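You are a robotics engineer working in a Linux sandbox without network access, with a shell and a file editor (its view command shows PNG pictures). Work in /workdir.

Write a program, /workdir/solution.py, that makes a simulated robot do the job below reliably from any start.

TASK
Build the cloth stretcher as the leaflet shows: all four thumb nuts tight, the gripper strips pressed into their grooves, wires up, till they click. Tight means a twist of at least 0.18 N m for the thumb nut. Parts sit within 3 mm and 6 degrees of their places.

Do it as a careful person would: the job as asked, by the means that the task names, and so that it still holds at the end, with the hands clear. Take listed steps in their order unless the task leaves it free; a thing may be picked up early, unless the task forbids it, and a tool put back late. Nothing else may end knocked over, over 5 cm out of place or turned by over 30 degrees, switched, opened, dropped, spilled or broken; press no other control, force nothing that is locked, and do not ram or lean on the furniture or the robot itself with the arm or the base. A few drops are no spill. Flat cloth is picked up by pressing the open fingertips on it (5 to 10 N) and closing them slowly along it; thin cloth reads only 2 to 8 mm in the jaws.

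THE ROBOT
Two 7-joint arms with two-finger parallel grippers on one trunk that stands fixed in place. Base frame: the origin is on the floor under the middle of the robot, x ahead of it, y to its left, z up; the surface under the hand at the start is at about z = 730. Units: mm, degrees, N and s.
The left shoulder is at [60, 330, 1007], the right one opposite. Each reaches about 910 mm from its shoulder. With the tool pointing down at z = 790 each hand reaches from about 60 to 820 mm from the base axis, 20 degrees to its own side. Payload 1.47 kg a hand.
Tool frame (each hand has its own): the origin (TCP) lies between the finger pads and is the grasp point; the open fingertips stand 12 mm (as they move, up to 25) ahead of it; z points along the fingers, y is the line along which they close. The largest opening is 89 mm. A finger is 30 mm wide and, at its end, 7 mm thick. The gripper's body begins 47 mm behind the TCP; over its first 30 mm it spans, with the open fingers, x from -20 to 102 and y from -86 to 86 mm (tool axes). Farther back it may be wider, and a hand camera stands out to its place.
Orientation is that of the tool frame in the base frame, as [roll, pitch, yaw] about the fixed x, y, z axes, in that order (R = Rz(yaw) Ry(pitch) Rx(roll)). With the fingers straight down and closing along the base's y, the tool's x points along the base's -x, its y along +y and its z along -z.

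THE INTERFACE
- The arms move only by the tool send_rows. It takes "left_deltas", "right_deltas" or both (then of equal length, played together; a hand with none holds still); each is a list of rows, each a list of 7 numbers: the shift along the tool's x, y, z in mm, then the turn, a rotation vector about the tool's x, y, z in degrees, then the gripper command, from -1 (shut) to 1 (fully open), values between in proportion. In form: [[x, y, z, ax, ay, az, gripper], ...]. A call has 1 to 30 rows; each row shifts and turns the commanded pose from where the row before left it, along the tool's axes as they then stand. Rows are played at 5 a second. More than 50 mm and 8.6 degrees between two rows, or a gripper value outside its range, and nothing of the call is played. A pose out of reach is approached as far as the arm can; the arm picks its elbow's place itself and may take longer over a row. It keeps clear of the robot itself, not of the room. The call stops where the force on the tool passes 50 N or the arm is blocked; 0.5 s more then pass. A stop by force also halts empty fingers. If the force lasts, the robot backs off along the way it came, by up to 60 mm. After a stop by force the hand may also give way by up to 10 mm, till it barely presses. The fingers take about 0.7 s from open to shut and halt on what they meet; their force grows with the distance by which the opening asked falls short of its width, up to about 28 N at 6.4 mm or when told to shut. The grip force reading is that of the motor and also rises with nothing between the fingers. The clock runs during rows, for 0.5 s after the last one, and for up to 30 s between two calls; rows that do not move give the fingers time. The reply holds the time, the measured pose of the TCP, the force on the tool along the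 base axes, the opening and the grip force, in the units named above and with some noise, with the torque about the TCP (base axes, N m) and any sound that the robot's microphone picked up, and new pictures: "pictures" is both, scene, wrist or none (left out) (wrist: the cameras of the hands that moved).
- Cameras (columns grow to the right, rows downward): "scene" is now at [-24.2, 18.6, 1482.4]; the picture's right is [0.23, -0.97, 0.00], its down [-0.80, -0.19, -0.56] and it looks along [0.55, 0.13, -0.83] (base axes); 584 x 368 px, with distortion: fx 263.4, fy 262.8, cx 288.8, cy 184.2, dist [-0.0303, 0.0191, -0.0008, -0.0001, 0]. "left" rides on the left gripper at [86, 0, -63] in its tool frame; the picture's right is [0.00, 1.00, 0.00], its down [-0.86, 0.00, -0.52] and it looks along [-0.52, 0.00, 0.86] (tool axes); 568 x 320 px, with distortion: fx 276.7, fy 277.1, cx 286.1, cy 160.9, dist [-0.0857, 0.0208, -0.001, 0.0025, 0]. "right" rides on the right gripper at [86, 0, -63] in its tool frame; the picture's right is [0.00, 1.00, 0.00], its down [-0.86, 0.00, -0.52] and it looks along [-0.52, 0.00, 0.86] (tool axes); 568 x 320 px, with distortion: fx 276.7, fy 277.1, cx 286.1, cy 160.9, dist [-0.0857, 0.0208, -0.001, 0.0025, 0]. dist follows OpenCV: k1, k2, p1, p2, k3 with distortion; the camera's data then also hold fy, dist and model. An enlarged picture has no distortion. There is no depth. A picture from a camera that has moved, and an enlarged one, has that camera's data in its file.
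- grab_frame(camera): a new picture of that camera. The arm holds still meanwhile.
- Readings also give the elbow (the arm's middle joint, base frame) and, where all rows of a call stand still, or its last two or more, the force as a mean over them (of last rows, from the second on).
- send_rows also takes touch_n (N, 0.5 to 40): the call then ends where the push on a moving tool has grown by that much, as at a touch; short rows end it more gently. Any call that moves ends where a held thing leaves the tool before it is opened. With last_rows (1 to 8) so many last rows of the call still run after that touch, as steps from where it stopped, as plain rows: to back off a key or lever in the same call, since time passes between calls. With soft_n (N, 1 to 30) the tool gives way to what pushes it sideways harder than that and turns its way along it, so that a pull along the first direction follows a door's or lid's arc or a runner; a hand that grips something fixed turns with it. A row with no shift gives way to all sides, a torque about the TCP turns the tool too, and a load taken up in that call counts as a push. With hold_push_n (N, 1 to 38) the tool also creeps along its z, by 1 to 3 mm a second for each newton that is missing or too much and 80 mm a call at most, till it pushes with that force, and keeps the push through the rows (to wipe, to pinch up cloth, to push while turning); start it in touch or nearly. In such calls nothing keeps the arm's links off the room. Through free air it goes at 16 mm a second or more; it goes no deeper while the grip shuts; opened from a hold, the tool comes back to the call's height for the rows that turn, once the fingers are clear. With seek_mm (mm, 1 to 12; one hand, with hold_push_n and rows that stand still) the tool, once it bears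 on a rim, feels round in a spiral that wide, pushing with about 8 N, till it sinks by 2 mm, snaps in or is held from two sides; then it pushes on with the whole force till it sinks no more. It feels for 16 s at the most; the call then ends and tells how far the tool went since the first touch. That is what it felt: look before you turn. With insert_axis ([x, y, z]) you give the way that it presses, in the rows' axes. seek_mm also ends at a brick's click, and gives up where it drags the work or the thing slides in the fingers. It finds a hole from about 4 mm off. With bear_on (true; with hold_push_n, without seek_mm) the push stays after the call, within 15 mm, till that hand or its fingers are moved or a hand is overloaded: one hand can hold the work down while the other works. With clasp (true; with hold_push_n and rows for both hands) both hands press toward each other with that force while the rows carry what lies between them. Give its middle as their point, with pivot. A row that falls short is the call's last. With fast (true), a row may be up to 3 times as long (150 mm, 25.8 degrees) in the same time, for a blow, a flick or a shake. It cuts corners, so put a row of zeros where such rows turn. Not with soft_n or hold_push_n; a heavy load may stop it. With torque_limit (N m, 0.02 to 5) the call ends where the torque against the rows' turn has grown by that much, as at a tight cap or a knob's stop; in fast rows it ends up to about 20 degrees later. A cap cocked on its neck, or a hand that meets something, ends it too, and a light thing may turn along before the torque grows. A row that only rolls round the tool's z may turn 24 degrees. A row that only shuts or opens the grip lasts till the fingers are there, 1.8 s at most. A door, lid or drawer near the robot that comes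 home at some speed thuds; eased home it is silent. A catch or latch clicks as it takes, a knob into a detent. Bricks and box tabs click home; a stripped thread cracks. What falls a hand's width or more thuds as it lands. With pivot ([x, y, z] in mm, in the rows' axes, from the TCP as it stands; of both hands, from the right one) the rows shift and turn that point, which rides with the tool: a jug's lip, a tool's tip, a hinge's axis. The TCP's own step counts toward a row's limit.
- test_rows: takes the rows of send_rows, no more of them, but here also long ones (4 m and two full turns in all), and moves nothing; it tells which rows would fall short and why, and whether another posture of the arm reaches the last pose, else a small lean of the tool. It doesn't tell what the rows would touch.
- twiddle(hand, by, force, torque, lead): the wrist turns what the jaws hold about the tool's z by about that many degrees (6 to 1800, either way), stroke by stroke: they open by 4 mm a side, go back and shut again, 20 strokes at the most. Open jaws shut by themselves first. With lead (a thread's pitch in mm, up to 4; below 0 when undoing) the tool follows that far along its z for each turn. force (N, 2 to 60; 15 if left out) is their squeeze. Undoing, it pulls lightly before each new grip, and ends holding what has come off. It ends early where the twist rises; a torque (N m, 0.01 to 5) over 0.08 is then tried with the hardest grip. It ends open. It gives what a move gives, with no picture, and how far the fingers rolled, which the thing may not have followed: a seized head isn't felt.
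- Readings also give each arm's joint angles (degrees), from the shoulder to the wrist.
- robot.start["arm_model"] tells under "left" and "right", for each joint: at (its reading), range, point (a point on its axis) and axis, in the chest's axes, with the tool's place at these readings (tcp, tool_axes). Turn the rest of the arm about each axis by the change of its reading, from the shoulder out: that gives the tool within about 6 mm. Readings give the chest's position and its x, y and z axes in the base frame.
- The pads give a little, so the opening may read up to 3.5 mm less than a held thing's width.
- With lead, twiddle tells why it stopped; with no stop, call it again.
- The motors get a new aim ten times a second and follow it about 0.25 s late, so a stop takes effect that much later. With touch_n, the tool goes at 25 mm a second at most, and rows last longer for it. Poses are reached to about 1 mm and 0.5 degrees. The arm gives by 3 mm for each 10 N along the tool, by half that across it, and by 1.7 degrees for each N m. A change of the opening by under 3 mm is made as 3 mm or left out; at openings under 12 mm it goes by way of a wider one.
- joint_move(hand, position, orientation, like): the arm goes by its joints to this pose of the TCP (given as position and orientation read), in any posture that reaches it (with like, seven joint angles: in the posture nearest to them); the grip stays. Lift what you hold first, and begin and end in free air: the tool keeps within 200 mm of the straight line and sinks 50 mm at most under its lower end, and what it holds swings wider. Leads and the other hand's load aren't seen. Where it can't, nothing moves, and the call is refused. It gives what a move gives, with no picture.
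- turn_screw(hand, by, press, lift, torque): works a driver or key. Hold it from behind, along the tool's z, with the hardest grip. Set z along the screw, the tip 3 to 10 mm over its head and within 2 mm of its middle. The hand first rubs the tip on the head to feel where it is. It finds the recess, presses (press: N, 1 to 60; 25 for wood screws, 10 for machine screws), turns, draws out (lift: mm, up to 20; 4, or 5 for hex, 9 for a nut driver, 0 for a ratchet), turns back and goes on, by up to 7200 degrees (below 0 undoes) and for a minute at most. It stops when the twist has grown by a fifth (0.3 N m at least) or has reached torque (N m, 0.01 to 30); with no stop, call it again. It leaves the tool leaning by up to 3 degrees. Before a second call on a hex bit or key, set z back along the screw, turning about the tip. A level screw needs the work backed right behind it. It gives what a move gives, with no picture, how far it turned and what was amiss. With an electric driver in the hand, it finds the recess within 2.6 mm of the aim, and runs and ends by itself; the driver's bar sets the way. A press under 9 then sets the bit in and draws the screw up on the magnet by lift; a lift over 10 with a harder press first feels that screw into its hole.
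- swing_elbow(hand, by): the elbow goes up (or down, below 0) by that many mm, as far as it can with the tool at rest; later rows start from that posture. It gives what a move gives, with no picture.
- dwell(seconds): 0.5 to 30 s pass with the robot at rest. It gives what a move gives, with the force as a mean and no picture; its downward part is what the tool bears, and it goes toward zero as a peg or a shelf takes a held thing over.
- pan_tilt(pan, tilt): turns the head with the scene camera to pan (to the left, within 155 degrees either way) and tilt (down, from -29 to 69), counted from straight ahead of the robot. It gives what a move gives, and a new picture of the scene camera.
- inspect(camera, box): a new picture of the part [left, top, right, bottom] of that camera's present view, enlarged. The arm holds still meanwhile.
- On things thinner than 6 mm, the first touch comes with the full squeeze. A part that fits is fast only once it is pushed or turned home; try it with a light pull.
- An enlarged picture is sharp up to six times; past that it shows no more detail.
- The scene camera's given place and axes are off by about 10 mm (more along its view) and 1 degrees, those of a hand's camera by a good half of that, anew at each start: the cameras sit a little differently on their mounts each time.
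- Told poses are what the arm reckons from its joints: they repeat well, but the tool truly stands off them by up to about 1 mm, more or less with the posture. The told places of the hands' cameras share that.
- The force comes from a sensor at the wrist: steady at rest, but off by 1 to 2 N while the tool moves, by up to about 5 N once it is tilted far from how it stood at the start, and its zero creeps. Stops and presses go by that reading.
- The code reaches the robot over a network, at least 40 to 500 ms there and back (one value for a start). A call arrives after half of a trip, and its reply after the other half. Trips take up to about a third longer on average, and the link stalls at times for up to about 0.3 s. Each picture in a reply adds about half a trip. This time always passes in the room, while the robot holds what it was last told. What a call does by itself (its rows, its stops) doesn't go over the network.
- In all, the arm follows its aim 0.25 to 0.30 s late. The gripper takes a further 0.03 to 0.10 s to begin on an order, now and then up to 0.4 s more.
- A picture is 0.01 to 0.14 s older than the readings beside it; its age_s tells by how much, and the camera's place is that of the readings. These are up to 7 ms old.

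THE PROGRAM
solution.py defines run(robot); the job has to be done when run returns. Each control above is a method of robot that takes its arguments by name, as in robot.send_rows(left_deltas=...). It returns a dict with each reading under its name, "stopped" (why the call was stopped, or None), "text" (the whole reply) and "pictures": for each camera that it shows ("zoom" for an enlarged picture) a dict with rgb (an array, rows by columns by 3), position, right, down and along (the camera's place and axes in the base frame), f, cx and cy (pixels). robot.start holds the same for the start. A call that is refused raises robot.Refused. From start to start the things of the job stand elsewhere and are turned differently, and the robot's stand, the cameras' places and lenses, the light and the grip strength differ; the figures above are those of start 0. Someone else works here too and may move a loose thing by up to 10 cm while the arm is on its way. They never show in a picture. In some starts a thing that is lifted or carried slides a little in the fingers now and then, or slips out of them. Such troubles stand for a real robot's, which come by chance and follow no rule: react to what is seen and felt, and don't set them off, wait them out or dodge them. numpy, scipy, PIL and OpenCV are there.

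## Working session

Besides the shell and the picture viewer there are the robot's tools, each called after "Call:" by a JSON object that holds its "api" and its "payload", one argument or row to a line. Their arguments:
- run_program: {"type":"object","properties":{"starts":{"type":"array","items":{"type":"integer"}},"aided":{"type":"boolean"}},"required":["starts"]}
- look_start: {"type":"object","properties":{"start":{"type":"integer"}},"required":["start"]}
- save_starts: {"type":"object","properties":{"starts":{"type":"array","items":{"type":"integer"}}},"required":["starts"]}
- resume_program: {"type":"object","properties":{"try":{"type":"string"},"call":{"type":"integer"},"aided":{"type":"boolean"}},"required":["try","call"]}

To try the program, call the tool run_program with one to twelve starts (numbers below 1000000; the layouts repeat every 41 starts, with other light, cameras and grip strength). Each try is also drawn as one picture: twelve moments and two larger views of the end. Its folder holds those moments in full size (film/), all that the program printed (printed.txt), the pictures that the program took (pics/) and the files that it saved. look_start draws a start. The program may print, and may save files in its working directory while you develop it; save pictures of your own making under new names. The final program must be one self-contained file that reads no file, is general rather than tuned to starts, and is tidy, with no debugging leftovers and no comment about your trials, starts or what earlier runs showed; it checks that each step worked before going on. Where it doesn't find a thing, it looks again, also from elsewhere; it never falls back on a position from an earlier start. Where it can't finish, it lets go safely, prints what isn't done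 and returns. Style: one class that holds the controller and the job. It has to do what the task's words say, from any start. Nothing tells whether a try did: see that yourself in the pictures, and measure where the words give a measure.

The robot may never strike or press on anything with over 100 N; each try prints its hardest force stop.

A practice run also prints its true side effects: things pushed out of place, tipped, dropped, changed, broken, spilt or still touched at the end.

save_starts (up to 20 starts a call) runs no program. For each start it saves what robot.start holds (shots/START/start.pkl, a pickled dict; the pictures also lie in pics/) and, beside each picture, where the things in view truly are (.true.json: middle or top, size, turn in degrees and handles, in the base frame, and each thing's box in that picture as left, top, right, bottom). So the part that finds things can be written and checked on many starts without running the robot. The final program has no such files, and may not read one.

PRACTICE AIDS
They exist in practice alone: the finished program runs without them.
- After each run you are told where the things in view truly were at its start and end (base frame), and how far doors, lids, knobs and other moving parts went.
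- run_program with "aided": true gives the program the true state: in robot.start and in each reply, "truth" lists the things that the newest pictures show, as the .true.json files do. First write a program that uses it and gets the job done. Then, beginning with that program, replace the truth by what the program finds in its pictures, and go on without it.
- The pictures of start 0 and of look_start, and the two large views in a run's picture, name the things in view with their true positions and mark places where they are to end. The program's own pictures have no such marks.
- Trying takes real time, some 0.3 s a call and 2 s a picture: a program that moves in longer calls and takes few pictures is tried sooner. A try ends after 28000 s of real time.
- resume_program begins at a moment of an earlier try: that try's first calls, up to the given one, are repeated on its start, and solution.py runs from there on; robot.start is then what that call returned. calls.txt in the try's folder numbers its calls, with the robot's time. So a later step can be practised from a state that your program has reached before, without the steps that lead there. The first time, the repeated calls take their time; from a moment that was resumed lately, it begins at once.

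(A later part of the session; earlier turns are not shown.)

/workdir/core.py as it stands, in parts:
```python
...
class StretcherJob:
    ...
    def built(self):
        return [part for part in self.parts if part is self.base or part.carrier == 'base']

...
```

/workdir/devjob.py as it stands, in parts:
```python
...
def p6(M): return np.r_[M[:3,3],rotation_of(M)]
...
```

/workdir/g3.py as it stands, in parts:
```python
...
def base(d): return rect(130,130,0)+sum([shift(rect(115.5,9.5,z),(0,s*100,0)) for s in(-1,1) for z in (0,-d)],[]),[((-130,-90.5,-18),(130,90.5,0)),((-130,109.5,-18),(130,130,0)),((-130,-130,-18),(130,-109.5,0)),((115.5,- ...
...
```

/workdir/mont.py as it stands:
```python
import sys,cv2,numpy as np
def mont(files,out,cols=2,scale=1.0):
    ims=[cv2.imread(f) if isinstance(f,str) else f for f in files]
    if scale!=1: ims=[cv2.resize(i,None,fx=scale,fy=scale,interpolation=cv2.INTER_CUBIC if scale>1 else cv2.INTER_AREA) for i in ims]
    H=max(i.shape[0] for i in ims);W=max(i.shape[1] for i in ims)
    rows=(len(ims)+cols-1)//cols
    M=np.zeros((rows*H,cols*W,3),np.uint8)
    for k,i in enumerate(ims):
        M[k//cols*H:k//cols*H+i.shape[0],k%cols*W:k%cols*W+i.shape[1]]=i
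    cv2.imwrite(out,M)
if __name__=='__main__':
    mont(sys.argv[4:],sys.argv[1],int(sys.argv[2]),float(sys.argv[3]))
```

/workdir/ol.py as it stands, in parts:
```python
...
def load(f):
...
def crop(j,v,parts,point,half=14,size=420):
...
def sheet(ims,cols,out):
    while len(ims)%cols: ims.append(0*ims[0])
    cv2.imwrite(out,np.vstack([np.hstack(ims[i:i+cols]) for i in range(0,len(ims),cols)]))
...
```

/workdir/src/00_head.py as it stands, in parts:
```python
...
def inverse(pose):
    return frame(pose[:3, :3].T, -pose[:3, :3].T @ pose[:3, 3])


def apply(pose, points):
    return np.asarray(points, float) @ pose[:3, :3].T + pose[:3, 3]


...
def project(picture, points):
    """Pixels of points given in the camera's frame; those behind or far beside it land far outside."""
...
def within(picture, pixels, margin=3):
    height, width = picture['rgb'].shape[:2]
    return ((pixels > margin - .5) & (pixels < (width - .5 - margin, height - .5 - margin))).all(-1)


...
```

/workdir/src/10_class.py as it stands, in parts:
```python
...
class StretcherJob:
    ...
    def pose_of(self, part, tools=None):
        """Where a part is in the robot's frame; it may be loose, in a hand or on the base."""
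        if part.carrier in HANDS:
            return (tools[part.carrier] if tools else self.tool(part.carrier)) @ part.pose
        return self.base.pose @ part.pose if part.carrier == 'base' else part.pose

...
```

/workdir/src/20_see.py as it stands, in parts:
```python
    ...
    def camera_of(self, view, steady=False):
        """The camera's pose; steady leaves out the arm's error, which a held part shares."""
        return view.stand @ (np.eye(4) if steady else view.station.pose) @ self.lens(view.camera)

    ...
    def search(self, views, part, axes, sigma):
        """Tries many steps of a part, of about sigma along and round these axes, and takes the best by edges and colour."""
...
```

```bash
cd /workdir && cat devjob.py solution.py sm.py lg.sh t8.py build.py; ls runs | tail -5
```

```text
"""Development wrapper: logs, overlays and checkpoints."""
import sys,os,time,pickle,re,traceback
sys.path.insert(0,'/workdir')
import core
from core import *
np.set_printoptions(precision=2,suppress=True,linewidth=190)
def p6(M): return np.r_[M[:3,3],rotation_of(M)]
def fmt(x):
    if isinstance(x,(float,np.floating)): return '%.2f'%x
    if isinstance(x,np.ndarray) and x.shape==(4,4): return str(p6(x))
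    if isinstance(x,Record): return '{'+' '.join(f'{k}={fmt(v)}' for k,v in vars(x).items() if k in('share','count','kind','hand','cost','opening','pose','tint','grasp','tool'))+'}'
    if isinstance(x,(list,tuple)): return '('+' '.join(fmt(v) for v in x)+')'
    return re.sub(r'\s+',' ',str(x))
class Dev(StretcherJob):
    def __init__(s,robot):
        super().__init__(robot);s.n=0;s.t0=time.time();s.pics=0
    def note(s,*a):
        with open('log.txt','a') as f: f.write(f"{s.n} t{s.reading['time_s']:.0f} "+' '.join(fmt(x) for x in a)+'\n')
    def call(s,c,**a):
        s.n+=1;r=super().call(c,**a)
        t=r.get('text','')
        extra=[l for l in t.split('\n') if not re.match(r'(time_s|left_|right_|chest|head pan|picture|left joints|right joints|$)',l)]
        if c not in('grab_frame','inspect','pan_tilt') and (extra or r.get('stopped')):
            s.note('  >',c,{k:v for k,v in a.items() if 'deltas' not in k and k!='orientation'},' | '.join(extra)[:400])
        return r
    def overlay(s,tag,views,parts):
        os.makedirs('ov',exist_ok=True)
        for k,v in enumerate(views):
            im=np.ascontiguousarray(v.picture['rgb'][...,::-1])
            for p in parts:
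                P,_,cam=s.visible(v,p,s.bystanders(parts))
                for u in project(v.picture,apply(inverse(cam),P)): cv2.circle(im,tuple(int(a) for a in u*16),14,(0,0,255) if p.carrier in HANDS else(0,255,0),-1,cv2.LINE_AA,4)
            cv2.putText(im,f'{s.n} {tag}',(3,14),0,.5,(0,255,255),1);cv2.imwrite(f'ov/{s.n:04d}_{tag}_{k}.jpg',im,[cv2.IMWRITE_JPEG_QUALITY,92])
    def keep(s,tag,views):
        os.makedirs('st',exist_ok=True)
        V=[Record(**{k:({} if k=='cache' else x) for k,x in vars(v).items()}) for v in views]
        st={k:v for k,v in vars(s).items() if k not in('robot','lastviews')};st['reading']={k:v for k,v in s.reading.items() if k not in('pictures','truth')}
        pickle.dump((st,V,s.robot.start if tag=='stock' else None),open(f'st/{s.n:04d}_{tag}.pkl','wb'))
    def restore(s,f):
        st=pickle.load(open(f,'rb'))[0];st['reading'].update({k:v for k,v in s.robot.start.items() if k!='pictures'});vars(s).update(st)
        for x in s.fixtures:
            if x.boxes.shape==LEAFLET.shape and np.allclose(x.boxes,LEAFLET): x.boxes=LEAFLET
    def take_stock(s,wide,views):
        s.keep('stock',[wide]+views);t=time.process_time();super().take_stock(wide,views)
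        s.note('stock',time.process_time()-t,*[f"{p.kind[:2]}{np.round(apply(p.pose,p.shape.middle)[:2]).astype(int)}{p.score:.2f}" for p in s.loose()],len(s.fixtures));s.overlay('stock',views,s.loose())
    def identify(s,views,kind,spot):
        p=super().identify(views,kind,spot);s.note('identify',p,p.fit,'tilt',angle_between(p.pose[:3,2],UP));s.overlay('id',views,[p])
        if p.fit.share<.65: s.keep('id',views)
        return p
    def take(s,part,plan):
        s.note('take',part.kind,plan);super().take(part,plan);s.note('taken w',s.width(plan.hand))
    def feel(s,hand,view):
        p=s.held[hand];b=p.pose;s.keep('feel',[view]);super().feel(hand,view);s.note('feel',s.fit([view],[p],[],(.5,))[0],'moved',np.r_[(p.pose-b)[:3,3],rotation_of(p.pose@inverse(b))]);s.overlay('feel',[view],[p])
    def locate_base(s,views,frames,without=None):
        b=s.base.pose;s.keep('base',views);s.lastviews=views
        try: super().locate_base(views,frames,without)
        except Trouble:
            s.overlay('basefail',views,s.built());raise
    def sight(s,hand,part,place):
        b,p=s.base.pose,part.pose;r=super().sight(hand,part,place);V=s.lastviews;del s.lastviews
        s.note('sight',r,'part',np.r_[(part.pose-p)[:3,3],rotation_of(part.pose@inverse(p))],'base',inverse(b)@s.base.pose,'stn',V[1].station.pose,'seat',inverse(s.base.pose@place)@s.seat(part.kind,place),*[f'{r.share:.2f}' for r in s.fit(V,s.built(),[],(.7,))])
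        s.overlay('sight',V,s.built()+[p for p in s.held.values() if p]);return r
    def travel(s,hand,goal):
        super().travel(hand,goal)
        if s.elbow_sag(hand)>60: s.note('sag',hand,s.elbow_sag(hand),s.polar(hand,goal))
    def watch(s,hand,part,place):
        super().watch(hand,part,place);s.note('watch',s.polar(OTHER[hand],s.tool(OTHER[hand])))
    def put_down(s,hand,pose):
        s.note('put_down',hand,pose);super().put_down(hand,pose)
    def add(s,kind):
        s.keep('add',[]);s.note('ADD',kind,'cpu',time.process_time(),'real',time.time()-s.t0);super().add(kind)
import sys
sys.path.insert(0,'/workdir')
from devjob import *
def run(robot):
    j=Dev(robot)
    try:
        for h in HANDS: j.unwind(h)
        j.calibrate()
        j.note('cal',j.base.pose,j.mat.pose,*[m.pose for m in j.mount.values()])
        for kind in ('cheek','brace','cross rail','side rail'):
            for _ in PLACES[kind]: j.add(kind)
        j.keep('end',[])
    except Exception as e:
        j.note(traceback.format_exc());print('FAIL',e)
import sys,glob,re
for d in sorted(glob.glob(f'runs/{sys.argv[1]}_start*')):
    out=[]
    for l in open(d+'/log.txt'):
        w=l.split()
        if w[2]=='ADD': out.append(f"\n  {w[0]} {w[1]} "+l.split('ADD ')[1].split(' cpu')[0]+':')
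        elif w[2]=='insert': out.append('%.0f'%float(w[4]))
        elif w[2]=='put_down': out.append('PD')
        elif w[2]=='sag': out.append('sag%.0f'%float(w[4]))
        elif w[2]=='confirm':
            v=[float(x) for x in re.findall(r'-?\d+\.\d*',l.split('}')[1])];out.append('ok'+re.search(r'share=(\S+)',l)[1]+'(z%.1f)'%v[2])
        elif w[2]=='TROUBLE': out.append('!!'+' '.join(w[3:])[:90]+'!!')
        elif w[2]=='Traceback': out.append('\n  EXC '+l.strip()[-110:])
        elif w[2]=='>' and 'changed by as much' not in l: out.append('<'+w[0]+' '+l.split('} ')[-1].strip()[:70]+'>')
        elif w[2].isupper(): out.append(' '.join(w[2:])[:70])
    s=' '.join(out)
    print(d,s if len(sys.argv)>2 else re.sub(r'\n  (\d+ t\d+ )(?!EXC)',r' | ',s))
#!/bin/bash
# lg.sh run pattern
for d in runs/$1_start*; do echo "== $d"; grep -E "$2" $d/log.txt | cut -c1-${3:-200}; done
from ol import *
for d in (1,4):
    j,V=load(sorted(glob.glob(f'runs/011_start{d}/st/*feel.pkl'))[-1]);h=V[0].camera;p=j.held[h];w=OTHER[h]
    place=j.best_place(h,p.kind,p.grasp,j.obstacles())[1]
    settool(j,h,shift(z=HOLDS[p.kind].depth + 12) @ j.base.pose @ place @ inverse(p.pose))
    def travel(hand,goal):
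        a,b=j.polar(hand,j.tool(hand)),j.polar(hand,goal);print(d,h,p6(j.tool(h)),hand,a,b,p6(goal))
        O=j.obstacles(extra=j.arm(h,room=10))
        print(np.round([j.clearance(hand,j.from_polar(hand,j.within_reach(hand,a+(b-a)*k)),O) for k in np.linspace(0,1,15)]))
    j.travel=travel;j.watch(h,p,place)
import glob
open('/workdir/core.py','w').write(''.join(open(f).read() for f in sorted(glob.glob('/workdir/src/*.py'))))
015_start1
015_start2
015_start4
015_start7
015_start8
```

```bash
cd /workdir && python sm.py 015 v | cut -c1-330; sed -n '/ADD brace/,/ADD cross/p' runs/015_start0/log.txt | grep -v 'changed by as much' | cut -c1-230 | head -60
```

```text
runs/015_start0 
  39 t42 cheek: 0 ok0.95(z-0.1) 
  63 t84 cheek: 12 1 ok0.95(z-0.1) 
  91 t121 brace: sag125 PD sag111 sag89 <124 right hand out of reach, approached as far as the arm can: row 1> <125 right hand out of reach, approached as far as the arm can: row 8 (row > <126 right hand out of reach, approached as far as the arm can: row 1> <127 right hand out of reach, approached as far as the arm can: row 1 (
  EXC aise Trouble(f'the {part.kind} does not go into its place') core.Trouble: the brace does not go into its place
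runs/015_start1 
  40 t45 cheek: sag86 0 ok0.92(z0.2) 
  67 t94 cheek: sag86 12 12 -0 ok0.88(z-0.1) 
  96 t132 brace: PD 18 17 11 7 8 5 8 5 6 3 5 5 
  EXC te_base raise Trouble('the base does not show where it was') core.Trouble: the base does not show where it was
runs/015_start2 
  38 t44 cheek: 6 6 0 ok0.94(z-0.0) 
  65 t92 cheek: 12 11 11 12 7 9 0 ok0.96(z0.2) 
  105 t144 brace: sag117 PD 15 2 ok0.97(z0.3) 
  153 t228 cross rail: -0 ok0.97(z-0.2) 
  177 t269 cross rail: sag60 -0 ok0.90(z-0.1) 
  203 t311 side rail: 7 -0 ok0.92(z-0.1) 
  230 t352 side rail: 7 0 ok0.97(z-0.2)
runs/015_start4 
  41 t53 cheek: sag65 0 ok0.94(z-0.2) 
  65 t106 cheek: 0 ok0.90(z-0.2) 
  89 t145 brace: PD sag94 38 4 2 2 ok0.90(z1.2) 
  141 t247 cross rail: 
  EXC e Trouble(f'the {part.kind} is no longer where it was') core.Trouble: the cross rail is no longer where it was
runs/015_start7 
  39 t43 cheek: -0 ok0.95(z-0.1) 
  62 t84 cheek: 0 ok0.97(z0.2) 
  87 t118 brace: PD 40 39 16 1 ok0.94(z0.6) 
  137 t203 cross rail: sag70 sag62 -0 ok0.98(z0.0) 
  161 t241 cross rail: sag226 sag93 <177 right hand out of reach, approached as far as the arm can: row 1> 
  EXC ir/core.py", line 522, in route raise Trouble('no free way for the arm') core.Trouble: no free way for the arm
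runs/015_start8 
  38 t47 cheek: sag347 10 11 8 10 9 8 4 3 3 3 4 4 0 ok0.92(z0.0) 
  91 t133 cheek: 12 0 ok0.94(z0.1) 
  121 t181 brace: sag60 PD 17 15 16 16 16 17 18 15 14 16 16 19 16 16 15 15 13 14 15 16 17 17 14 15 16 17 17 18 18 15 16 16 14 15 16 16 
  EXC aise Trouble(f'the {part.kind} does not go into its place') core.Trouble: the brace does not go into its place
91 t121 ADD brace cpu 17.71 real 79.22
93 t127 sag left 125.35 [490.36 -7.1 933.66 31.26 3.08 94.92]
97 t130 identify {kind=brace pose=[551.51 310.06 738.75   0.    -0.    -0.14] tint=0.94} {share=0.91 count=328} tilt 0.00
97 t130 take brace {hand=left grasp={tool=[-110.18    0.     37.67  179.01   -0.     18.82] cost=6.10} opening=30.00 cost=7.16}
104 t140 feel {share=0.81 count=42} moved [-0.07 0.02 -0.08 0.02 -0.06 -0.06]
104 t140 taken w 16.00
104 t140 put_down left [401.53  65.15 738.48   0.01  -0.    89.81]
106 t145 feel {share=0.72 count=34} moved [ 1.76 0.13 1.45 0.19 0.06 -0.16]
112 t160 sag right 111.37 [493.69 52.96 934.44 -23.09 -21.15 -48.34]
116 t163 identify {kind=brace pose=[400.54  62.07 738.47   0.     0.    89.41] tint=0.88} {share=0.93 count=322} tilt 0.00
116 t163 take brace {hand=right grasp={tool=[-55.     0.    39.89 180.    -0.     0.  ] cost=1.89} opening=30.00 cost=2.91}
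117 t166 sag right 89.30 [478.82 44.76 833.37 0. 0. 44.64]
123 t172 feel {share=0.94 count=36} moved [ 0. 0.02 0.04 0.01 0. -0.01]
123 t172 taken w 16.00
124 t174  > swing_elbow {'hand': 'right', 'by': 92.76206285612759} right hand out of reach, approached as far as the arm can: row 1
125 t176  > send_rows {'fast': True} right hand out of reach, approached as far as the arm can: row 8 (row 8: joint 1 at its end (1 is at the shoulder); short by 8.0 mm and 0.0 degrees)
126 t177  > swing_elbow {'hand': 'right', 'by': 107.20680858249104} right hand out of reach, approached as far as the arm can: row 1
127 t178  > send_rows {'fast': True} right hand out of reach, approached as far as the arm can: row 1 (row 1: joint 1 at its end (1 is at the shoulder); short by 11.0 mm and 0.0 degrees)
128 t179  > send_rows {} right hand out of reach, approached as far as the arm can: row 1 (row 1: joint 1 at its end (1 is at the shoulder); short by 9.0 mm and 0.0 degrees)
132 t192 watch [615.57 -8.88 936.2 -34.79 13.88 12.65]
135 t192 sight {share=0.93 count=387} part [ 1.25 0.06 0.53 0.02 -0.57 -0.02] base [ 1.09 -0.75 -0.04 -0.02 -0.06 -0.19] stn [ 0.99  0.56  0.93 -0.04  0.11 -0.12] seat [ 0.03  0.06 -0.   -0.    0.   -0.01] 0.93 0.71 0.95
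138 t202 insert 0 15.55 [ 0.16  0.72 15.55  0.21  1.33  0.15] [ 0.5 1.4 -1.2] (0.09 0.03 0.01)
140 t205 insert 1 16.76 [-0.25 -0.26 16.76 -0.19  1.63  0.15] [-0.6 1.2 0.2] (-0.04 0.08 0.03)
142 t208 insert 2 16.56 [ 0.24  0.05 16.56 -0.19  1.63  0.05] [-0.9 0.2 0.3] (0.01 0.02 0.21)
144 t211 insert 3 16.86 [-0.36  0.39 16.86  0.31  1.63  0.15] [-0.8 0.5 -0.2] (-0.01 0.08 0.24)
146 t213 insert 4 16.95 [-0.31  0.01 16.95 -0.09  1.43  0.05] [-1.7 0.6 -0.2] (0.06 0.00 0.24)
148 t216 insert 5 16.66 [-0.43  0.08 16.66  0.01  1.73  0.05] [-1. 2.8 -0.5] (-0.10 0.02 0.18)
151 t216 sight {share=0.83 count=210} part [-0.3 -0.08 -0.08 -0.01 0.03 -0.05] base [ 0.5  -0.14 -0.1   0.01  0.    0.08] stn [ 0.94  0.47  0.56 -0.05  0.16  0.01] seat [-0.12  0.   -0.   -0.    0.    0.01] 0.86 0.55 0.97
153 t219 insert 6 16.94 [-0.37  0.38 16.94  0.1   1.61  0.21] [-3. 0.9 0.7] (-0.07 0.01 0.26)
155 t222 insert 7 16.85 [-0.04  0.35 16.85  0.2   1.71  0.11] [-3.5 -0.1 0.9] (-0.02 -0.01 0.30)
157 t224 insert 8 16.75 [ 0.26  0.12 16.75 -0.    1.71  0.01] [-3.3 0. 0.9] (-0.07 0.02 0.28)
159 t226 insert 9 16.65 [ 0.09  0.14 16.65 -0.1   1.81  0.11] [-3.5 -0.2 0.7] (-0.05 0.00 0.33)
161 t229 insert 10 16.75 [-0.14  0.18 16.75  0.1   1.71  0.11] [-2.9 0.4 0.5] (-0.14 0.04 0.33)
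163 t231 insert 11 16.94 [-0.17 -0.05 16.94 -0.1   1.61  0.01] [-2.9 0.2 0.5] (-0.07 0.04 0.31)
166 t231 sight {share=0.83 count=211} part [-0.07 -0.09 0.15 -0.02 -0. -0.02] base [-0.   -0.27  0.11 -0.02  0.    0.06] stn [ 1.05  0.82  0.51 -0.04  0.16 -0.04] seat [-0.08 -0.01 -0.    0.   -0.    0.02] 0.86 0.59 0.97
168 t234 insert 12 16.78 [-0.13  0.26 16.78  0.18  1.49 -0.04] [-2.5 0.4 0.7] (-0.04 0.02 0.37)
170 t237 insert 13 16.18 [ 0.73  0.33 16.18 -0.01  1.39 -0.34] [-2.9 0. 0.6] (0.03 0.10 0.53)
172 t240 insert 14 15.98 [ 0.74  0.02 15.98 -0.02  1.39 -0.04] [-2.3 1.9 0. ] (-0.07 0.01 0.32)
174 t242 insert 15 16.28 [ 0.26 -0.15 16.28 -0.12  1.49 -0.14] [-1.7 2.1 0. ] (-0.01 0.03 0.33)
176 t245 insert 16 16.09 [ 0.42  0.33 16.09 -0.01  1.69 -0.24] [-2.1 2.1 0. ] (-0.11 0.04 0.33)
178 t248 insert 17 16.49 [-0.48  0.02 16.49 -0.02  1.69 -0.14] [-1.7 3.4 -0.6] (-0.04 0.05 0.35)
181 t248 sight {share=0.81 count=206} part [-0.43 -0.03 0.02 0.01 -0.09 -0.04] base [ 0.16 -0.25 -0.1   0.   -0.02 -0.01] stn [ 0.89  0.78  0.94 -0.05  0.14 -0.01] seat [-0.15  0.03 -0.   -0.   -0.    0.  ] 0.87 0.58 0.95
183 t250 insert 18 16.77 [-0.42 -0.04 16.77  0.01  1.69  0.02] [-2. 2.1 0. ] (-0.03 0.02 0.30)
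185 t253 insert 19 16.67 [-0.62 -0.14 16.67  0.01  1.69  0.02] [-2.5 0.1 0.9] (0.04 0.09 0.32)
187 t255 insert 20 16.77 [-0.25 -0.11 16.77 -0.09  1.59 -0.08] [-2.1 0.4 0.1] (-0.03 0.10 0.41)
189 t258 insert 21 16.56 [ 0.02 -0.14 16.56  0.01  1.49 -0.08] [-3.1 -0.2 -0.3] (0.04 0.02 0.33)
191 t261 insert 22 16.36 [ 0.59  0.07 16.36  0.01  1.39 -0.08] [-1.1 0.9 -0.4] (-0.06 0.05 0.23)
193 t264 insert 23 16.57 [-0.52  0.36 16.57  0.01  1.69 -0.08] [-1.2 1.2 0.3] (-0.02 0.01 0.26)
196 t264 sight {share=0.81 count=209} part [ 0.13 0.04 0.02 0.04 -0.14 -0.03] base [ 0.12 -0.01  0.09  0.   -0.01 -0.07] stn [ 0.78  0.71  0.8  -0.06  0.14  0.01] seat [-0.18  0.02 -0.    0.   -0.   -0.  ] 0.84 0.57 0.94
198 t267 insert 24 16.56 [ 0.12  0.56 16.56  0.06  1.73 -0.17] [-1.5 0.2 -0.9] (-0.01 0.02 0.25)
200 t269 insert 25 16.76 [-0.38  0.53 16.76  0.16  1.73 -0.27] [-1.4 1. -0.7] (-0.02 -0.03 0.28)
202 t272 insert 26 16.85 [-0.41  0.02 16.85 -0.15  1.63 -0.17] [-1.1 1.1 0.1] (-0.18 0.08 0.28)
204 t274 insert 27 16.85 [-0.2  -0.05 16.85  0.05  1.63  0.13] [-3.1 -0.1 0.7] (0.00 0.00 0.27)
206 t277 insert 28 17.54 [-0.72  0.11 17.54 -0.15  1.23  0.03] [-0.8 1.5 -0.4] (-0.06 0.07 0.20)
208 t281 insert 29 7.96 [ 0.61 -0.05  7.96  0.05  1.73 -0.07] [-1.7 0.8 -1.5] (-0.11 0.03 0.29)
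211 t281 sight {share=0.96 count=209} part [ 0.71 -0.12 -0.11 0.01 0.22 0.07] base [ 0.19 -0.07  0.14  0.03 -0.03 -0.02] stn [ 0.96  0.59  0.45 -0.07  0.12  0.04] seat [-0.09  0.02 -0.    0.   -0.    0.  ] 0.89 0.94 0.92
213 t284 insert 30 7.91 [ 1.06  0.3   7.91 -0.11  1.33  0.08] [-0.9 1.1 -1.4] (-0.02 0.02 0.18)
215 t287 insert 31 8.02 [ 0.92  0.47  8.01 -0.01  1.53 -0.02] [-0.7 2.7 -1.7] (-0.04 0.01 0.19)
217 t289 insert 32 8.73 [-0.19 -0.16  8.73  0.09  1.83 -0.02] [-1.5 2.8 -2.5] (0.07 0.00 -0.03)
219 t292 insert 33 8.42 [-1.02  0.21  8.43  0.19  1.73 -0.22] [-0.6 3. -2.3] (-0.06 0.00 0.18)
```

```bash
cd /workdir && ls runs/015_start0/ov | grep -E '01(35|66|96)|0211' ; python mont.py /tmp/m.png 2 1.0 runs/015_start0/ov/0166_sight_*.jpg runs/015_start0/ov/0211_sight_1.jpg
```

```text
0135_sight_0.jpg
0135_sight_1.jpg
0135_sight_2.jpg
0166_sight_0.jpg
0166_sight_1.jpg
0166_sight_2.jpg
0196_sight_0.jpg
0196_sight_1.jpg
0196_sight_2.jpg
0211_sight_0.jpg
0211_sight_1.jpg
0211_sight_2.jpg
```

View /tmp/m.png

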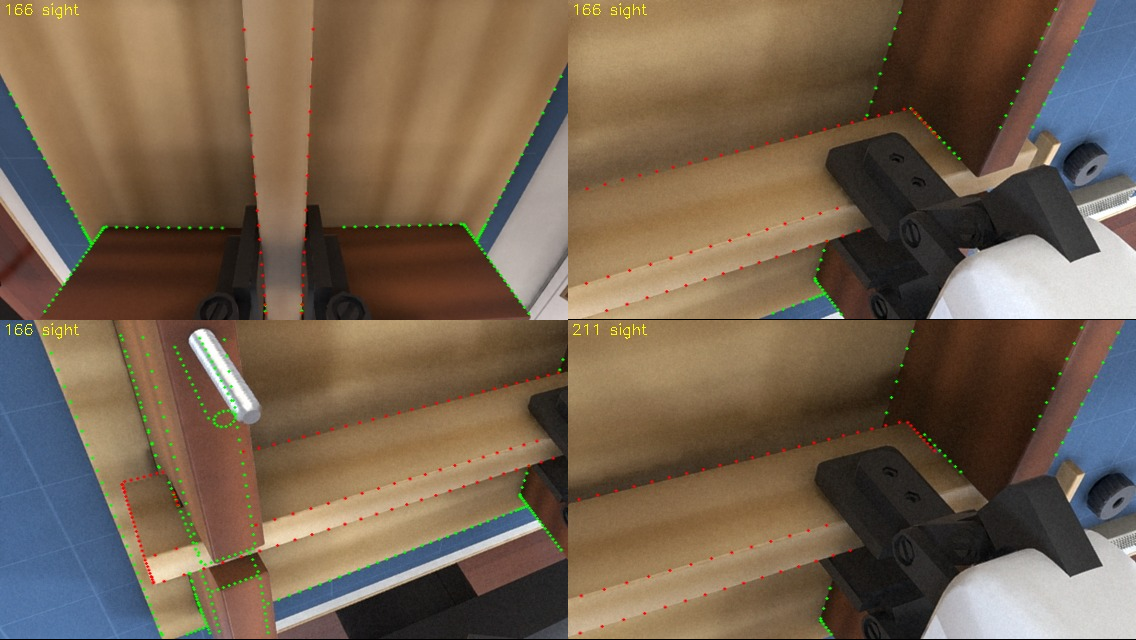

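```bash
cd /workdir && python mont.py /tmp/m.png 2 1.0 runs/015_start0/ov/0135_sight_2.jpg runs/015_start0/ov/0151_sight_2.jpg runs/015_start0/ov/0211_sight_2.jpg runs/015_start0/ov/0196_sight_2.jpg; sed -n '/ADD brace/,/ADD cross/p' runs/015_start8/log.txt | grep -E 'sight|insert' | cut -c1-230 | head -16;  sed -n '/ADD brace/,/ADD cross/p' runs/015_start1/log.txt | grep -E 'sight|insert' | cut -c1-230 | head -16
```

```text
157 t247 sight {share=0.98 count=428} part [-1.28 0.13 0.45 0.2 0.09 0.04] base [-0.88  0.09  0.33  0.04 -0.02 -0.43] stn [-0.31 -0.17  0.03  0.01 -0.05  0.01] seat [-0.01 -0.02 -0.01 -0.   -0.   -0.01] 0.99 0.92 0.94
160 t258 insert 0 16.91 [ 0.95  0.69 16.91  0.01 -1.24  0.24] [-0.3 -0.9 -0.6] (-0.06 -0.02 0.04)
162 t261 insert 1 15.28 [ 0.24  0.69 15.28  0.21 -2.04 -0.16] [ 0.4 -0.5 -0.2] (-0.06 -0.04 0.03)
164 t264 insert 2 16.22 [ 0.82  0.13 16.22 -0.19 -1.34  0.03] [ 0.9 -0.9 -1. ] (-0.08 -0.11 0.05)
166 t267 insert 3 15.94 [-0.16  0.   15.94 -0.09 -1.64  0.03] [ 2.2 -2.4 -0.3] (-0.09 -0.06 0.06)
168 t270 insert 4 16.24 [-0.26 -0.1  16.24 -0.09 -1.64  0.03] [ 2.8 -1.9 -2. ] (-0.09 -0.09 0.07)
170 t272 insert 5 17.03 [-0.6  -0.64 17.03  0.01 -1.44 -0.06] [ 2.9 -1.9 -1.7] (-0.10 -0.04 0.05)
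173 t272 sight {share=0.90 count=227} part [-0.06 -0. -0.27 -0.02 0.44 -0.01] base [-0.62  0.14  0.21 -0.03 -0.05 -0.04] stn [-0.34  0.04  0.14  0.   -0.07  0.03] seat [-0.03 -0.02 -0.   -0.    0.    0.  ] 0.98 0.48 0.78
175 t276 insert 6 17.63 [-0.33  0.29 17.63 -0.02 -1.58 -0.02] [ 0.5 -1. -0.4] (0.01 -0.05 0.01)
177 t280 insert 7 14.75 [ 0.11 -0.1  14.75 -0.02 -1.78  0.08] [ 0.8 -0.2 0.1] (-0.12 -0.05 0.06)
179 t283 insert 8 13.64 [ 1.04 -0.2  13.64 -0.02 -1.68  0.08] [ 1.2 -0.8 -1.5] (-0.03 -0.05 0.09)
181 t285 insert 9 15.85 [-0.39 -0.2  15.85 -0.02 -1.78  0.08] [ 0.5 -2.6 -0.7] (-0.07 -0.06 0.06)
183 t288 insert 10 16.49 [-0.62  0.07 16.49  0.08 -1.18  0.08] [ 0.1 -1.3 -0.3] (-0.04 -0.05 0.09)
185 t291 insert 11 18.91 [-0.38  0.31 18.91  0.18 -1.38 -0.22] [-0.1 -0.5 -0.4] (-0.02 -0.06 0.01)
188 t291 sight {share=0.88 count=230} part [-0.07 -0.02 0.2 -0.01 0.02 0.01] base [-0.29  0.08 -0.06 -0.01 -0.02 -0.  ] stn [-0.31  0.05  0.08  0.   -0.06  0.04] seat [ 0.04 -0.01 -0.    0.    0.    0.01] 1.00 0.53 0.80
190 t295 insert 12 16.24 [ 0.03  0.31 16.24  0.17 -2.04 -0.03] [ 0.7 -0.4 -1. ] (-0.07 -0.07 0.09)
131 t185 sight {share=0.95 count=335} part [ 1.1 0.27 0.02 0.28 -0.17 -0.02] base [ 0.26 -0.06  0.34 -0.01 -0.    0.24] stn [-0.76  0.97 -0.31 -0.03 -0.03  0.07] seat [-0.05  0.   -0.01 -0.    0.   -0.03] 0.96 0.86 0.86
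134 t195 insert 0 17.52 [ 0.4  -0.16 17.52  0.02  0.82  0.11] [-0.4 1.5 0. ] (0.17 0.03 0.00)
136 t198 insert 1 16.76 [-0.16 -0.63 16.76 -0.38  1.72 -0.09] [-0.3 1.5 0.3] (0.31 0.04 0.06)
138 t201 insert 2 10.67 [-0.13  0.21 10.68  0.22  2.22 -0.09] [ 1. 2.6 -1.7] (0.06 0.05 0.01)
140 t204 insert 3 6.84 [ 0.05 -0.09  6.84  0.22  1.42  0.01] [ 0. 2.8 -1.6] (-0.01 0.00 -0.02)
142 t207 insert 4 8.44 [-0.57 -0.75  8.44 -0.28  1.32  0.01] [-0.5 1.2 -1.2] (0.06 -0.03 0.00)
144 t210 insert 5 5.05 [-0.37 -0.26  5.05  0.12  1.72  0.01] [-0.1 1.6 -1.6] (0.02 0.01 -0.01)
147 t210 sight {share=0.73 count=195} part [ 5.01 0.19 -1.33 0.08 1.8 0.12] base [ 0.23 -0.31  0.01 -0.03 -0.02 -0.05] stn [-0.28  0.64 -0.02 -0.07 -0.05 -0.01] seat [ 0.04 -0.02 -0.    0.   -0.    0.  ] 0.96 0.51 0.32
149 t213 insert 6 7.80 [ 2.41 -0.11  7.8  -0.08  0.69  0.12] [ 0.1 3.4 -2.9] (-0.07 0.01 -0.09)
151 t217 insert 7 4.99 [ 0.86  0.15  4.99 -0.28  0.89  0.03] [ 0. 3.5 -1.8] (0.06 0.02 -0.02)
153 t220 insert 8 5.50 [0.25 0.   5.5  0.22 0.49 0.11] [-0.1 3.1 -1.9] (0.06 0.02 -0.01)
155 t223 insert 9 3.03 [ 0.58 -0.2   3.03 -0.08 -0.11  0.02] [-0.5 3.6 -2.2] (-0.02 0.04 0.00)
157 t226 insert 10 4.71 [ 0.12 -0.17  4.71  0.12  0.39  0.02] [-0.2 3.5 -1.8] (0.08 0.02 0.00)
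159 t229 insert 11 5.49 [-0.32 -0.21  5.49 -0.08  0.99 -0.07] [ 0. 3.6 -1.9] (0.05 0.04 0.01)
162 t229 Traceback (most recent call last): File "solution.py", line 11, in run for _ in PLACES[kind]: j.add(kind) ~~~~~^^^^^^ File "/workdir/devjob.py", line 71, in add s.keep('add',[]);s.note('ADD',kind,'cpu',time.process_time()
```

View /tmp/m.png

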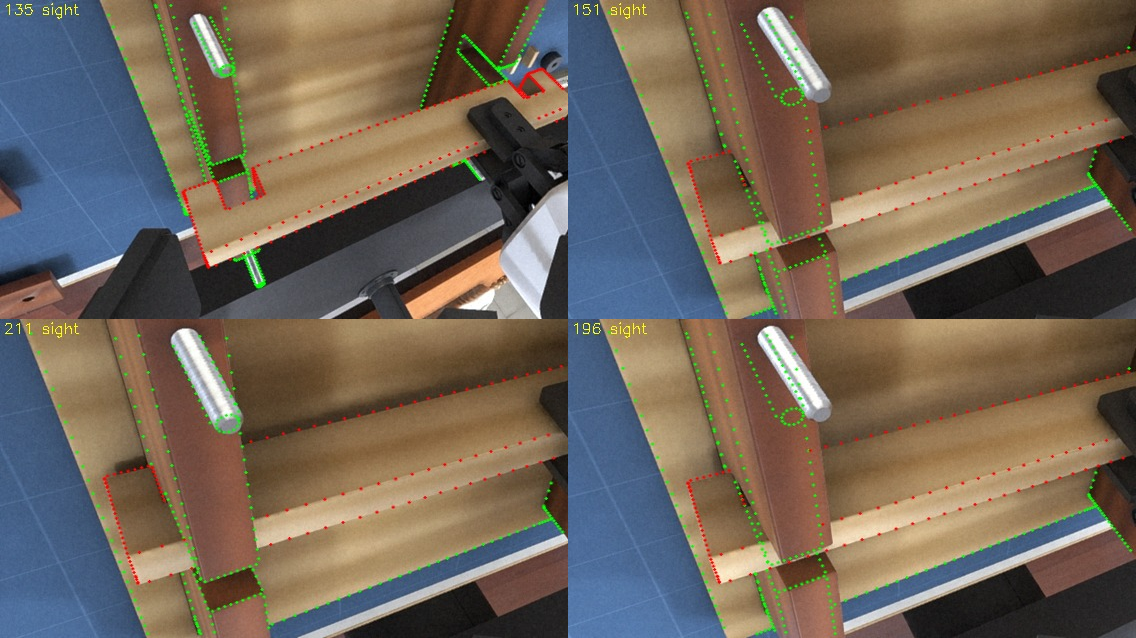

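```bash
cd /workdir && cat ol.py && ls runs/015_start0/st | tr '\n' ' ' && cat > t9.py <<'E'
from ol import *
run=sys.argv[1]
for f in sorted(glob.glob(f'runs/{run}/st/*base.pkl')):
    j,V=load(f)
    hs=[h for h in HANDS if j.held[h] and j.held[h].kind=='brace']
    if not hs: continue
    h=hs[0];part=j.held[h]
    seats=[p for p in j.built() if p.kind=='cheek']
    frames=[(j.base,(1.5,1.5,.7,.1,.1,.4)),(V[1].station,(1,1,1,.15,.15,.15))]
    j.fit(V,[j.base],frames,(4,2.5,1.5,1))
    for s in seats:
        s.pose=s.place
        j.search(V,s,np.eye(3),(.3,.4,.5,3.5,.1,.1))
    fr=frames+[(s,(.4,.5,.5,3,.3,.15)) for s in seats]
    r=j.fit(V,[part]+j.built(),[(part,(3,.4,2,.4,2,.4))]+fr,(2.5,1.6,1,.7,.5))
    B=inverse(j.base.pose)@j.pose_of(part)
    print(f[-13:-9],[round(x.share,2) for x in r],'ends',apply(B,[(-100.15,0,0),(100.15,0,0)]).ravel(),*[p6(inverse(s.place)@s.pose) for s in seats],[s.place[1,3] for s in seats])
E
python t9.py 015_start0; python t9.py 015_start8;python t9.py 015_start1
```

```text
"""offline helpers for st/*.pkl"""
import sys,glob,pickle
sys.path.insert(0,'/workdir')
from devjob import *
class R: Refused=Exception
def load(f):
    d=f.rsplit('/st/',1)[0]
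    st,V,_=pickle.load(open(f,'rb'))
    fs=sorted(glob.glob(d+'/st/*stock.pkl'))
    r=R();r.start=pickle.load(open(fs[0],'rb'))[2] if fs else pickle.load(open('/workdir/shots/0/start.pkl','rb'))
    j=StretcherJob(r);vars(j).update(st);j.note=lambda*a:print(*[fmt(x) for x in a])
    for p in j.parts+[j.mat]: p.shape=SHAPES[p.kind]
    for x in j.fixtures:
        if x.boxes.shape==LEAFLET.shape and np.allclose(x.boxes,LEAFLET): x.boxes=LEAFLET
    return j,V
def crop(j,v,parts,point,half=14,size=420):
    cam=j.camera_of(v);c=project(v.picture,apply(inverse(cam),point[None]))[0]
    sc=v.picture['f']/apply(inverse(cam),point)[2];k=size/(2*half*sc)
    M=np.array([[k,0,size/2-k*c[0]],[0,k,size/2-k*c[1]]])
    im=cv2.warpAffine(np.ascontiguousarray(v.picture['rgb'][...,::-1]),M,(size,size),flags=cv2.INTER_CUBIC)
    im=(255*(im/255.)**.7).astype(np.uint8)
    for p in parts:
        P,_,cam=j.visible(v,p,j.bystanders(parts))
        for u in project(v.picture,apply(inverse(cam),P)):
            u=M@np.r_[u,1];cv2.circle(im,tuple(int(a) for a in u*16),24,(0,0,255) if p.carrier in HANDS else(0,255,0),-1,cv2.LINE_AA,4)
    return im
def sheet(ims,cols,out):
    while len(ims)%cols: ims.append(0*ims[0])
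    cv2.imwrite(out,np.vstack([np.hstack(ims[i:i+cols]) for i in range(0,len(ims),cols)]))
def settool(j,h,T):
    j.reading[h+'_position']=T[:3,3].tolist();j.reading[h+'_orientation']=Rotation.from_matrix(T[:3,:3]).as_euler('xyz',degrees=True).tolist()
0039_add.pkl 0039_stock.pkl 0050_feel.pkl 0056_base.pkl 0063_add.pkl 0063_base.pkl 0077_feel.pkl 0082_base.pkl 0091_add.pkl 0091_base.pkl 0104_feel.pkl 0106_feel.pkl 0123_feel.pkl 0135_base.pkl 0151_base.pkl 0166_base.pkl 0181_base.pkl 0196_base.pkl 0211_base.pkl 0135 [np.float64(0.93), np.float64(0.93), np.float64(0.92), np.float64(0.91)] ends [  0.16 -99.34  89.98   0.55 100.95  87.35] [-0.12  0.26  0.17 -0.41 -0.07  0.04] [-0.42 -0.    0.1   0.13 -0.02 -0.05] [np.float64(100.0), np.float64(-100.0)]
0151 [np.float64(0.82), np.float64(0.96), np.float64(0.59), np.float64(0.96)] ends [  -0.82 -101.28   37.47   -0.56   98.94   31.87] [-0.1  -0.14  0.32  0.73 -0.01  0.08] [ 0.05 -0.44 -0.38  0.11 -0.01  0.05] [np.float64(100.0), np.float64(-100.0)]
0166 [np.float64(0.83), np.float64(0.96), np.float64(0.93), np.float64(0.95)] ends [  -0.2  -100.78   37.22   -0.09   99.44   31.82] [-0.13  0.02  0.23  3.33 -0.03  0.07] [ 0.08 -0.43 -0.41  0.12  0.01  0.07] [np.float64(100.0), np.float64(-100.0)]
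0181 [np.float64(0.8), np.float64(0.95), np.float64(0.59), np.float64(0.97)] ends [  -0.38 -101.34   37.42   -0.1    98.87   31.46] [-0.1  -0.12  0.36  1.   -0.06  0.05] [-0.06 -0.5  -0.37  0.5  -0.01  0.05] [np.float64(100.0), np.float64(-100.0)]
0196 [np.float64(0.79), np.float64(0.96), np.float64(0.57), np.float64(0.97)] ends [  -0.56 -101.22   37.27   -0.47   98.99   31.26] [-0.11 -0.15  0.25  0.66 -0.06  0.06] [-0.05 -0.57 -0.43  0.35 -0.01  0.07] [np.float64(100.0), np.float64(-100.0)]
0211 [np.float64(0.96), np.float64(0.92), np.float64(0.97), np.float64(1.0)] ends [ -0.55 -99.56  28.27   0.03 100.67  23.25] [-0.04  0.09  0.29  0.71 -0.01  0.06] [ 0.06 -0.49 -0.45  0.72 -0.    0.05] [np.float64(100.0), np.float64(-100.0)]
0157 [np.float64(0.98), np.float64(1.0), np.float64(0.92), np.float64(0.91)] ends [  -0.05   98.17   88.45    1.74 -102.12   88.4 ] [ 0.03  0.03 -0.08  0.25 -0.04 -0.02] [-0.04 -0.38 -0.37 -0.18 -0.06 -0.06] [np.float64(100.0), np.float64(-100.0)]
0173 [np.float64(0.9), np.float64(1.0), np.float64(0.97), np.float64(0.99)] ends [  0.07 100.53  33.31  -0.01 -99.74  36.81] [-0.07  0.12  0.15 -3.71  0.01 -0.03] [-0.42 -0.4  -0.5   0.32 -0.07 -0.02] [np.float64(100.0), np.float64(-100.0)]
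0188 [np.float64(0.89), np.float64(1.0), np.float64(0.97), np.float64(0.99)] ends [  0.89 100.5   34.39   0.35 -99.74  39.24] [ 0.06 -0.12  0.24 -3.31  0.02 -0.03] [-0.39 -0.44 -0.46  0.38 -0.   -0.04] [np.float64(100.0), np.float64(-100.0)]
0203 [np.float64(0.92), np.float64(1.0), np.float64(0.96), np.float64(1.0)] ends [ -0.05 100.26  28.8    0.83 -99.92  35.69] [ 0.09  0.15  0.25 -3.66 -0.07 -0.01] [-0.16 -0.5  -0.59  0.29  0.02  0.02] [np.float64(100.0), np.float64(-100.0)]
0218 [np.float64(0.9), np.float64(1.0), np.float64(0.97), np.float64(0.99)] ends [   0.27  100.2    29.92    0.87 -100.02   35.66] [-0.17  0.14  0.17 -3.68 -0.03 -0.02] [-0.22 -0.53 -0.55  0.35 -0.01 -0.02] [np.float64(100.0), np.float64(-100.0)]
0233 [np.float64(0.9), np.float64(1.0), np.float64(0.97), np.float64(0.99)] ends [   0.3   100.21   29.92    0.69 -100.     36.07] [-0.05  0.12  0.23 -3.63 -0.02 -0.01] [-0.31 -0.46 -0.61  0.5  -0.01 -0.01] [np.float64(100.0), np.float64(-100.0)]
0131 [np.float64(0.96), np.float64(0.96), np.float64(0.85), np.float64(0.87)] ends [ -0.3  -99.65  89.18   0.04 100.65  88.81] [-0.   -0.03 -0.34  0.04 -0.04  0.07] [-0.07 -0.21 -0.22  0.15 -0.01  0.02] [np.float64(100.0), np.float64(-100.0)]
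0147 [np.float64(0.8), np.float64(1.0), np.float64(0.95), np.float64(1.0)] ends [  -0.08 -100.08   25.69    0.35  100.2    22.88] [ 0.03 -0.13 -0.24  2.22  0.04  0.04] [ 0.01 -0.38 -0.23  3.12  0.03  0.03] [np.float64(100.0), np.float64(-100.0)]
0162 [np.float64(0.7), np.float64(0.53), np.float64(0.27), np.float64(0.43)] ends [  0.51 -99.14  24.92   0.66 101.14  22.05] [ 0.04 -0.08 -0.04  0.86 -0.    0.03] [-0.03 -0.36 -0.09  6.73 -0.01 -0.02] [np.float64(100.0), np.float64(-100.0)]
```

```bash
cd /workdir && cat >> t9.py <<'E'
    if f[-13:-9] in sys.argv[2:]:
        for s in seats:
            for v in V[1:]:
                pt=apply(j.pose_of(s),np.array([0,0,32.]))
                if within(v.picture,project(v.picture,apply(inverse(j.camera_of(v)),pt[None])),10)[0]: ims.append(crop(j,v,[part]+j.built(),pt,40,560))
if ims: sheet(ims,2,'/tmp/m.png')
E
sed -i 's/^run=sys.argv\[1\]/run=sys.argv[1];ims=[]/; s/\[round(x.share,2) for x in r\]/np.array([x.share for x in r])/; s/,\[s.place\[1,3\] for s in seats\])/)/' t9.py; python t9.py 015_start8 0157 0218 >/dev/null
```

```text
(no output)
```

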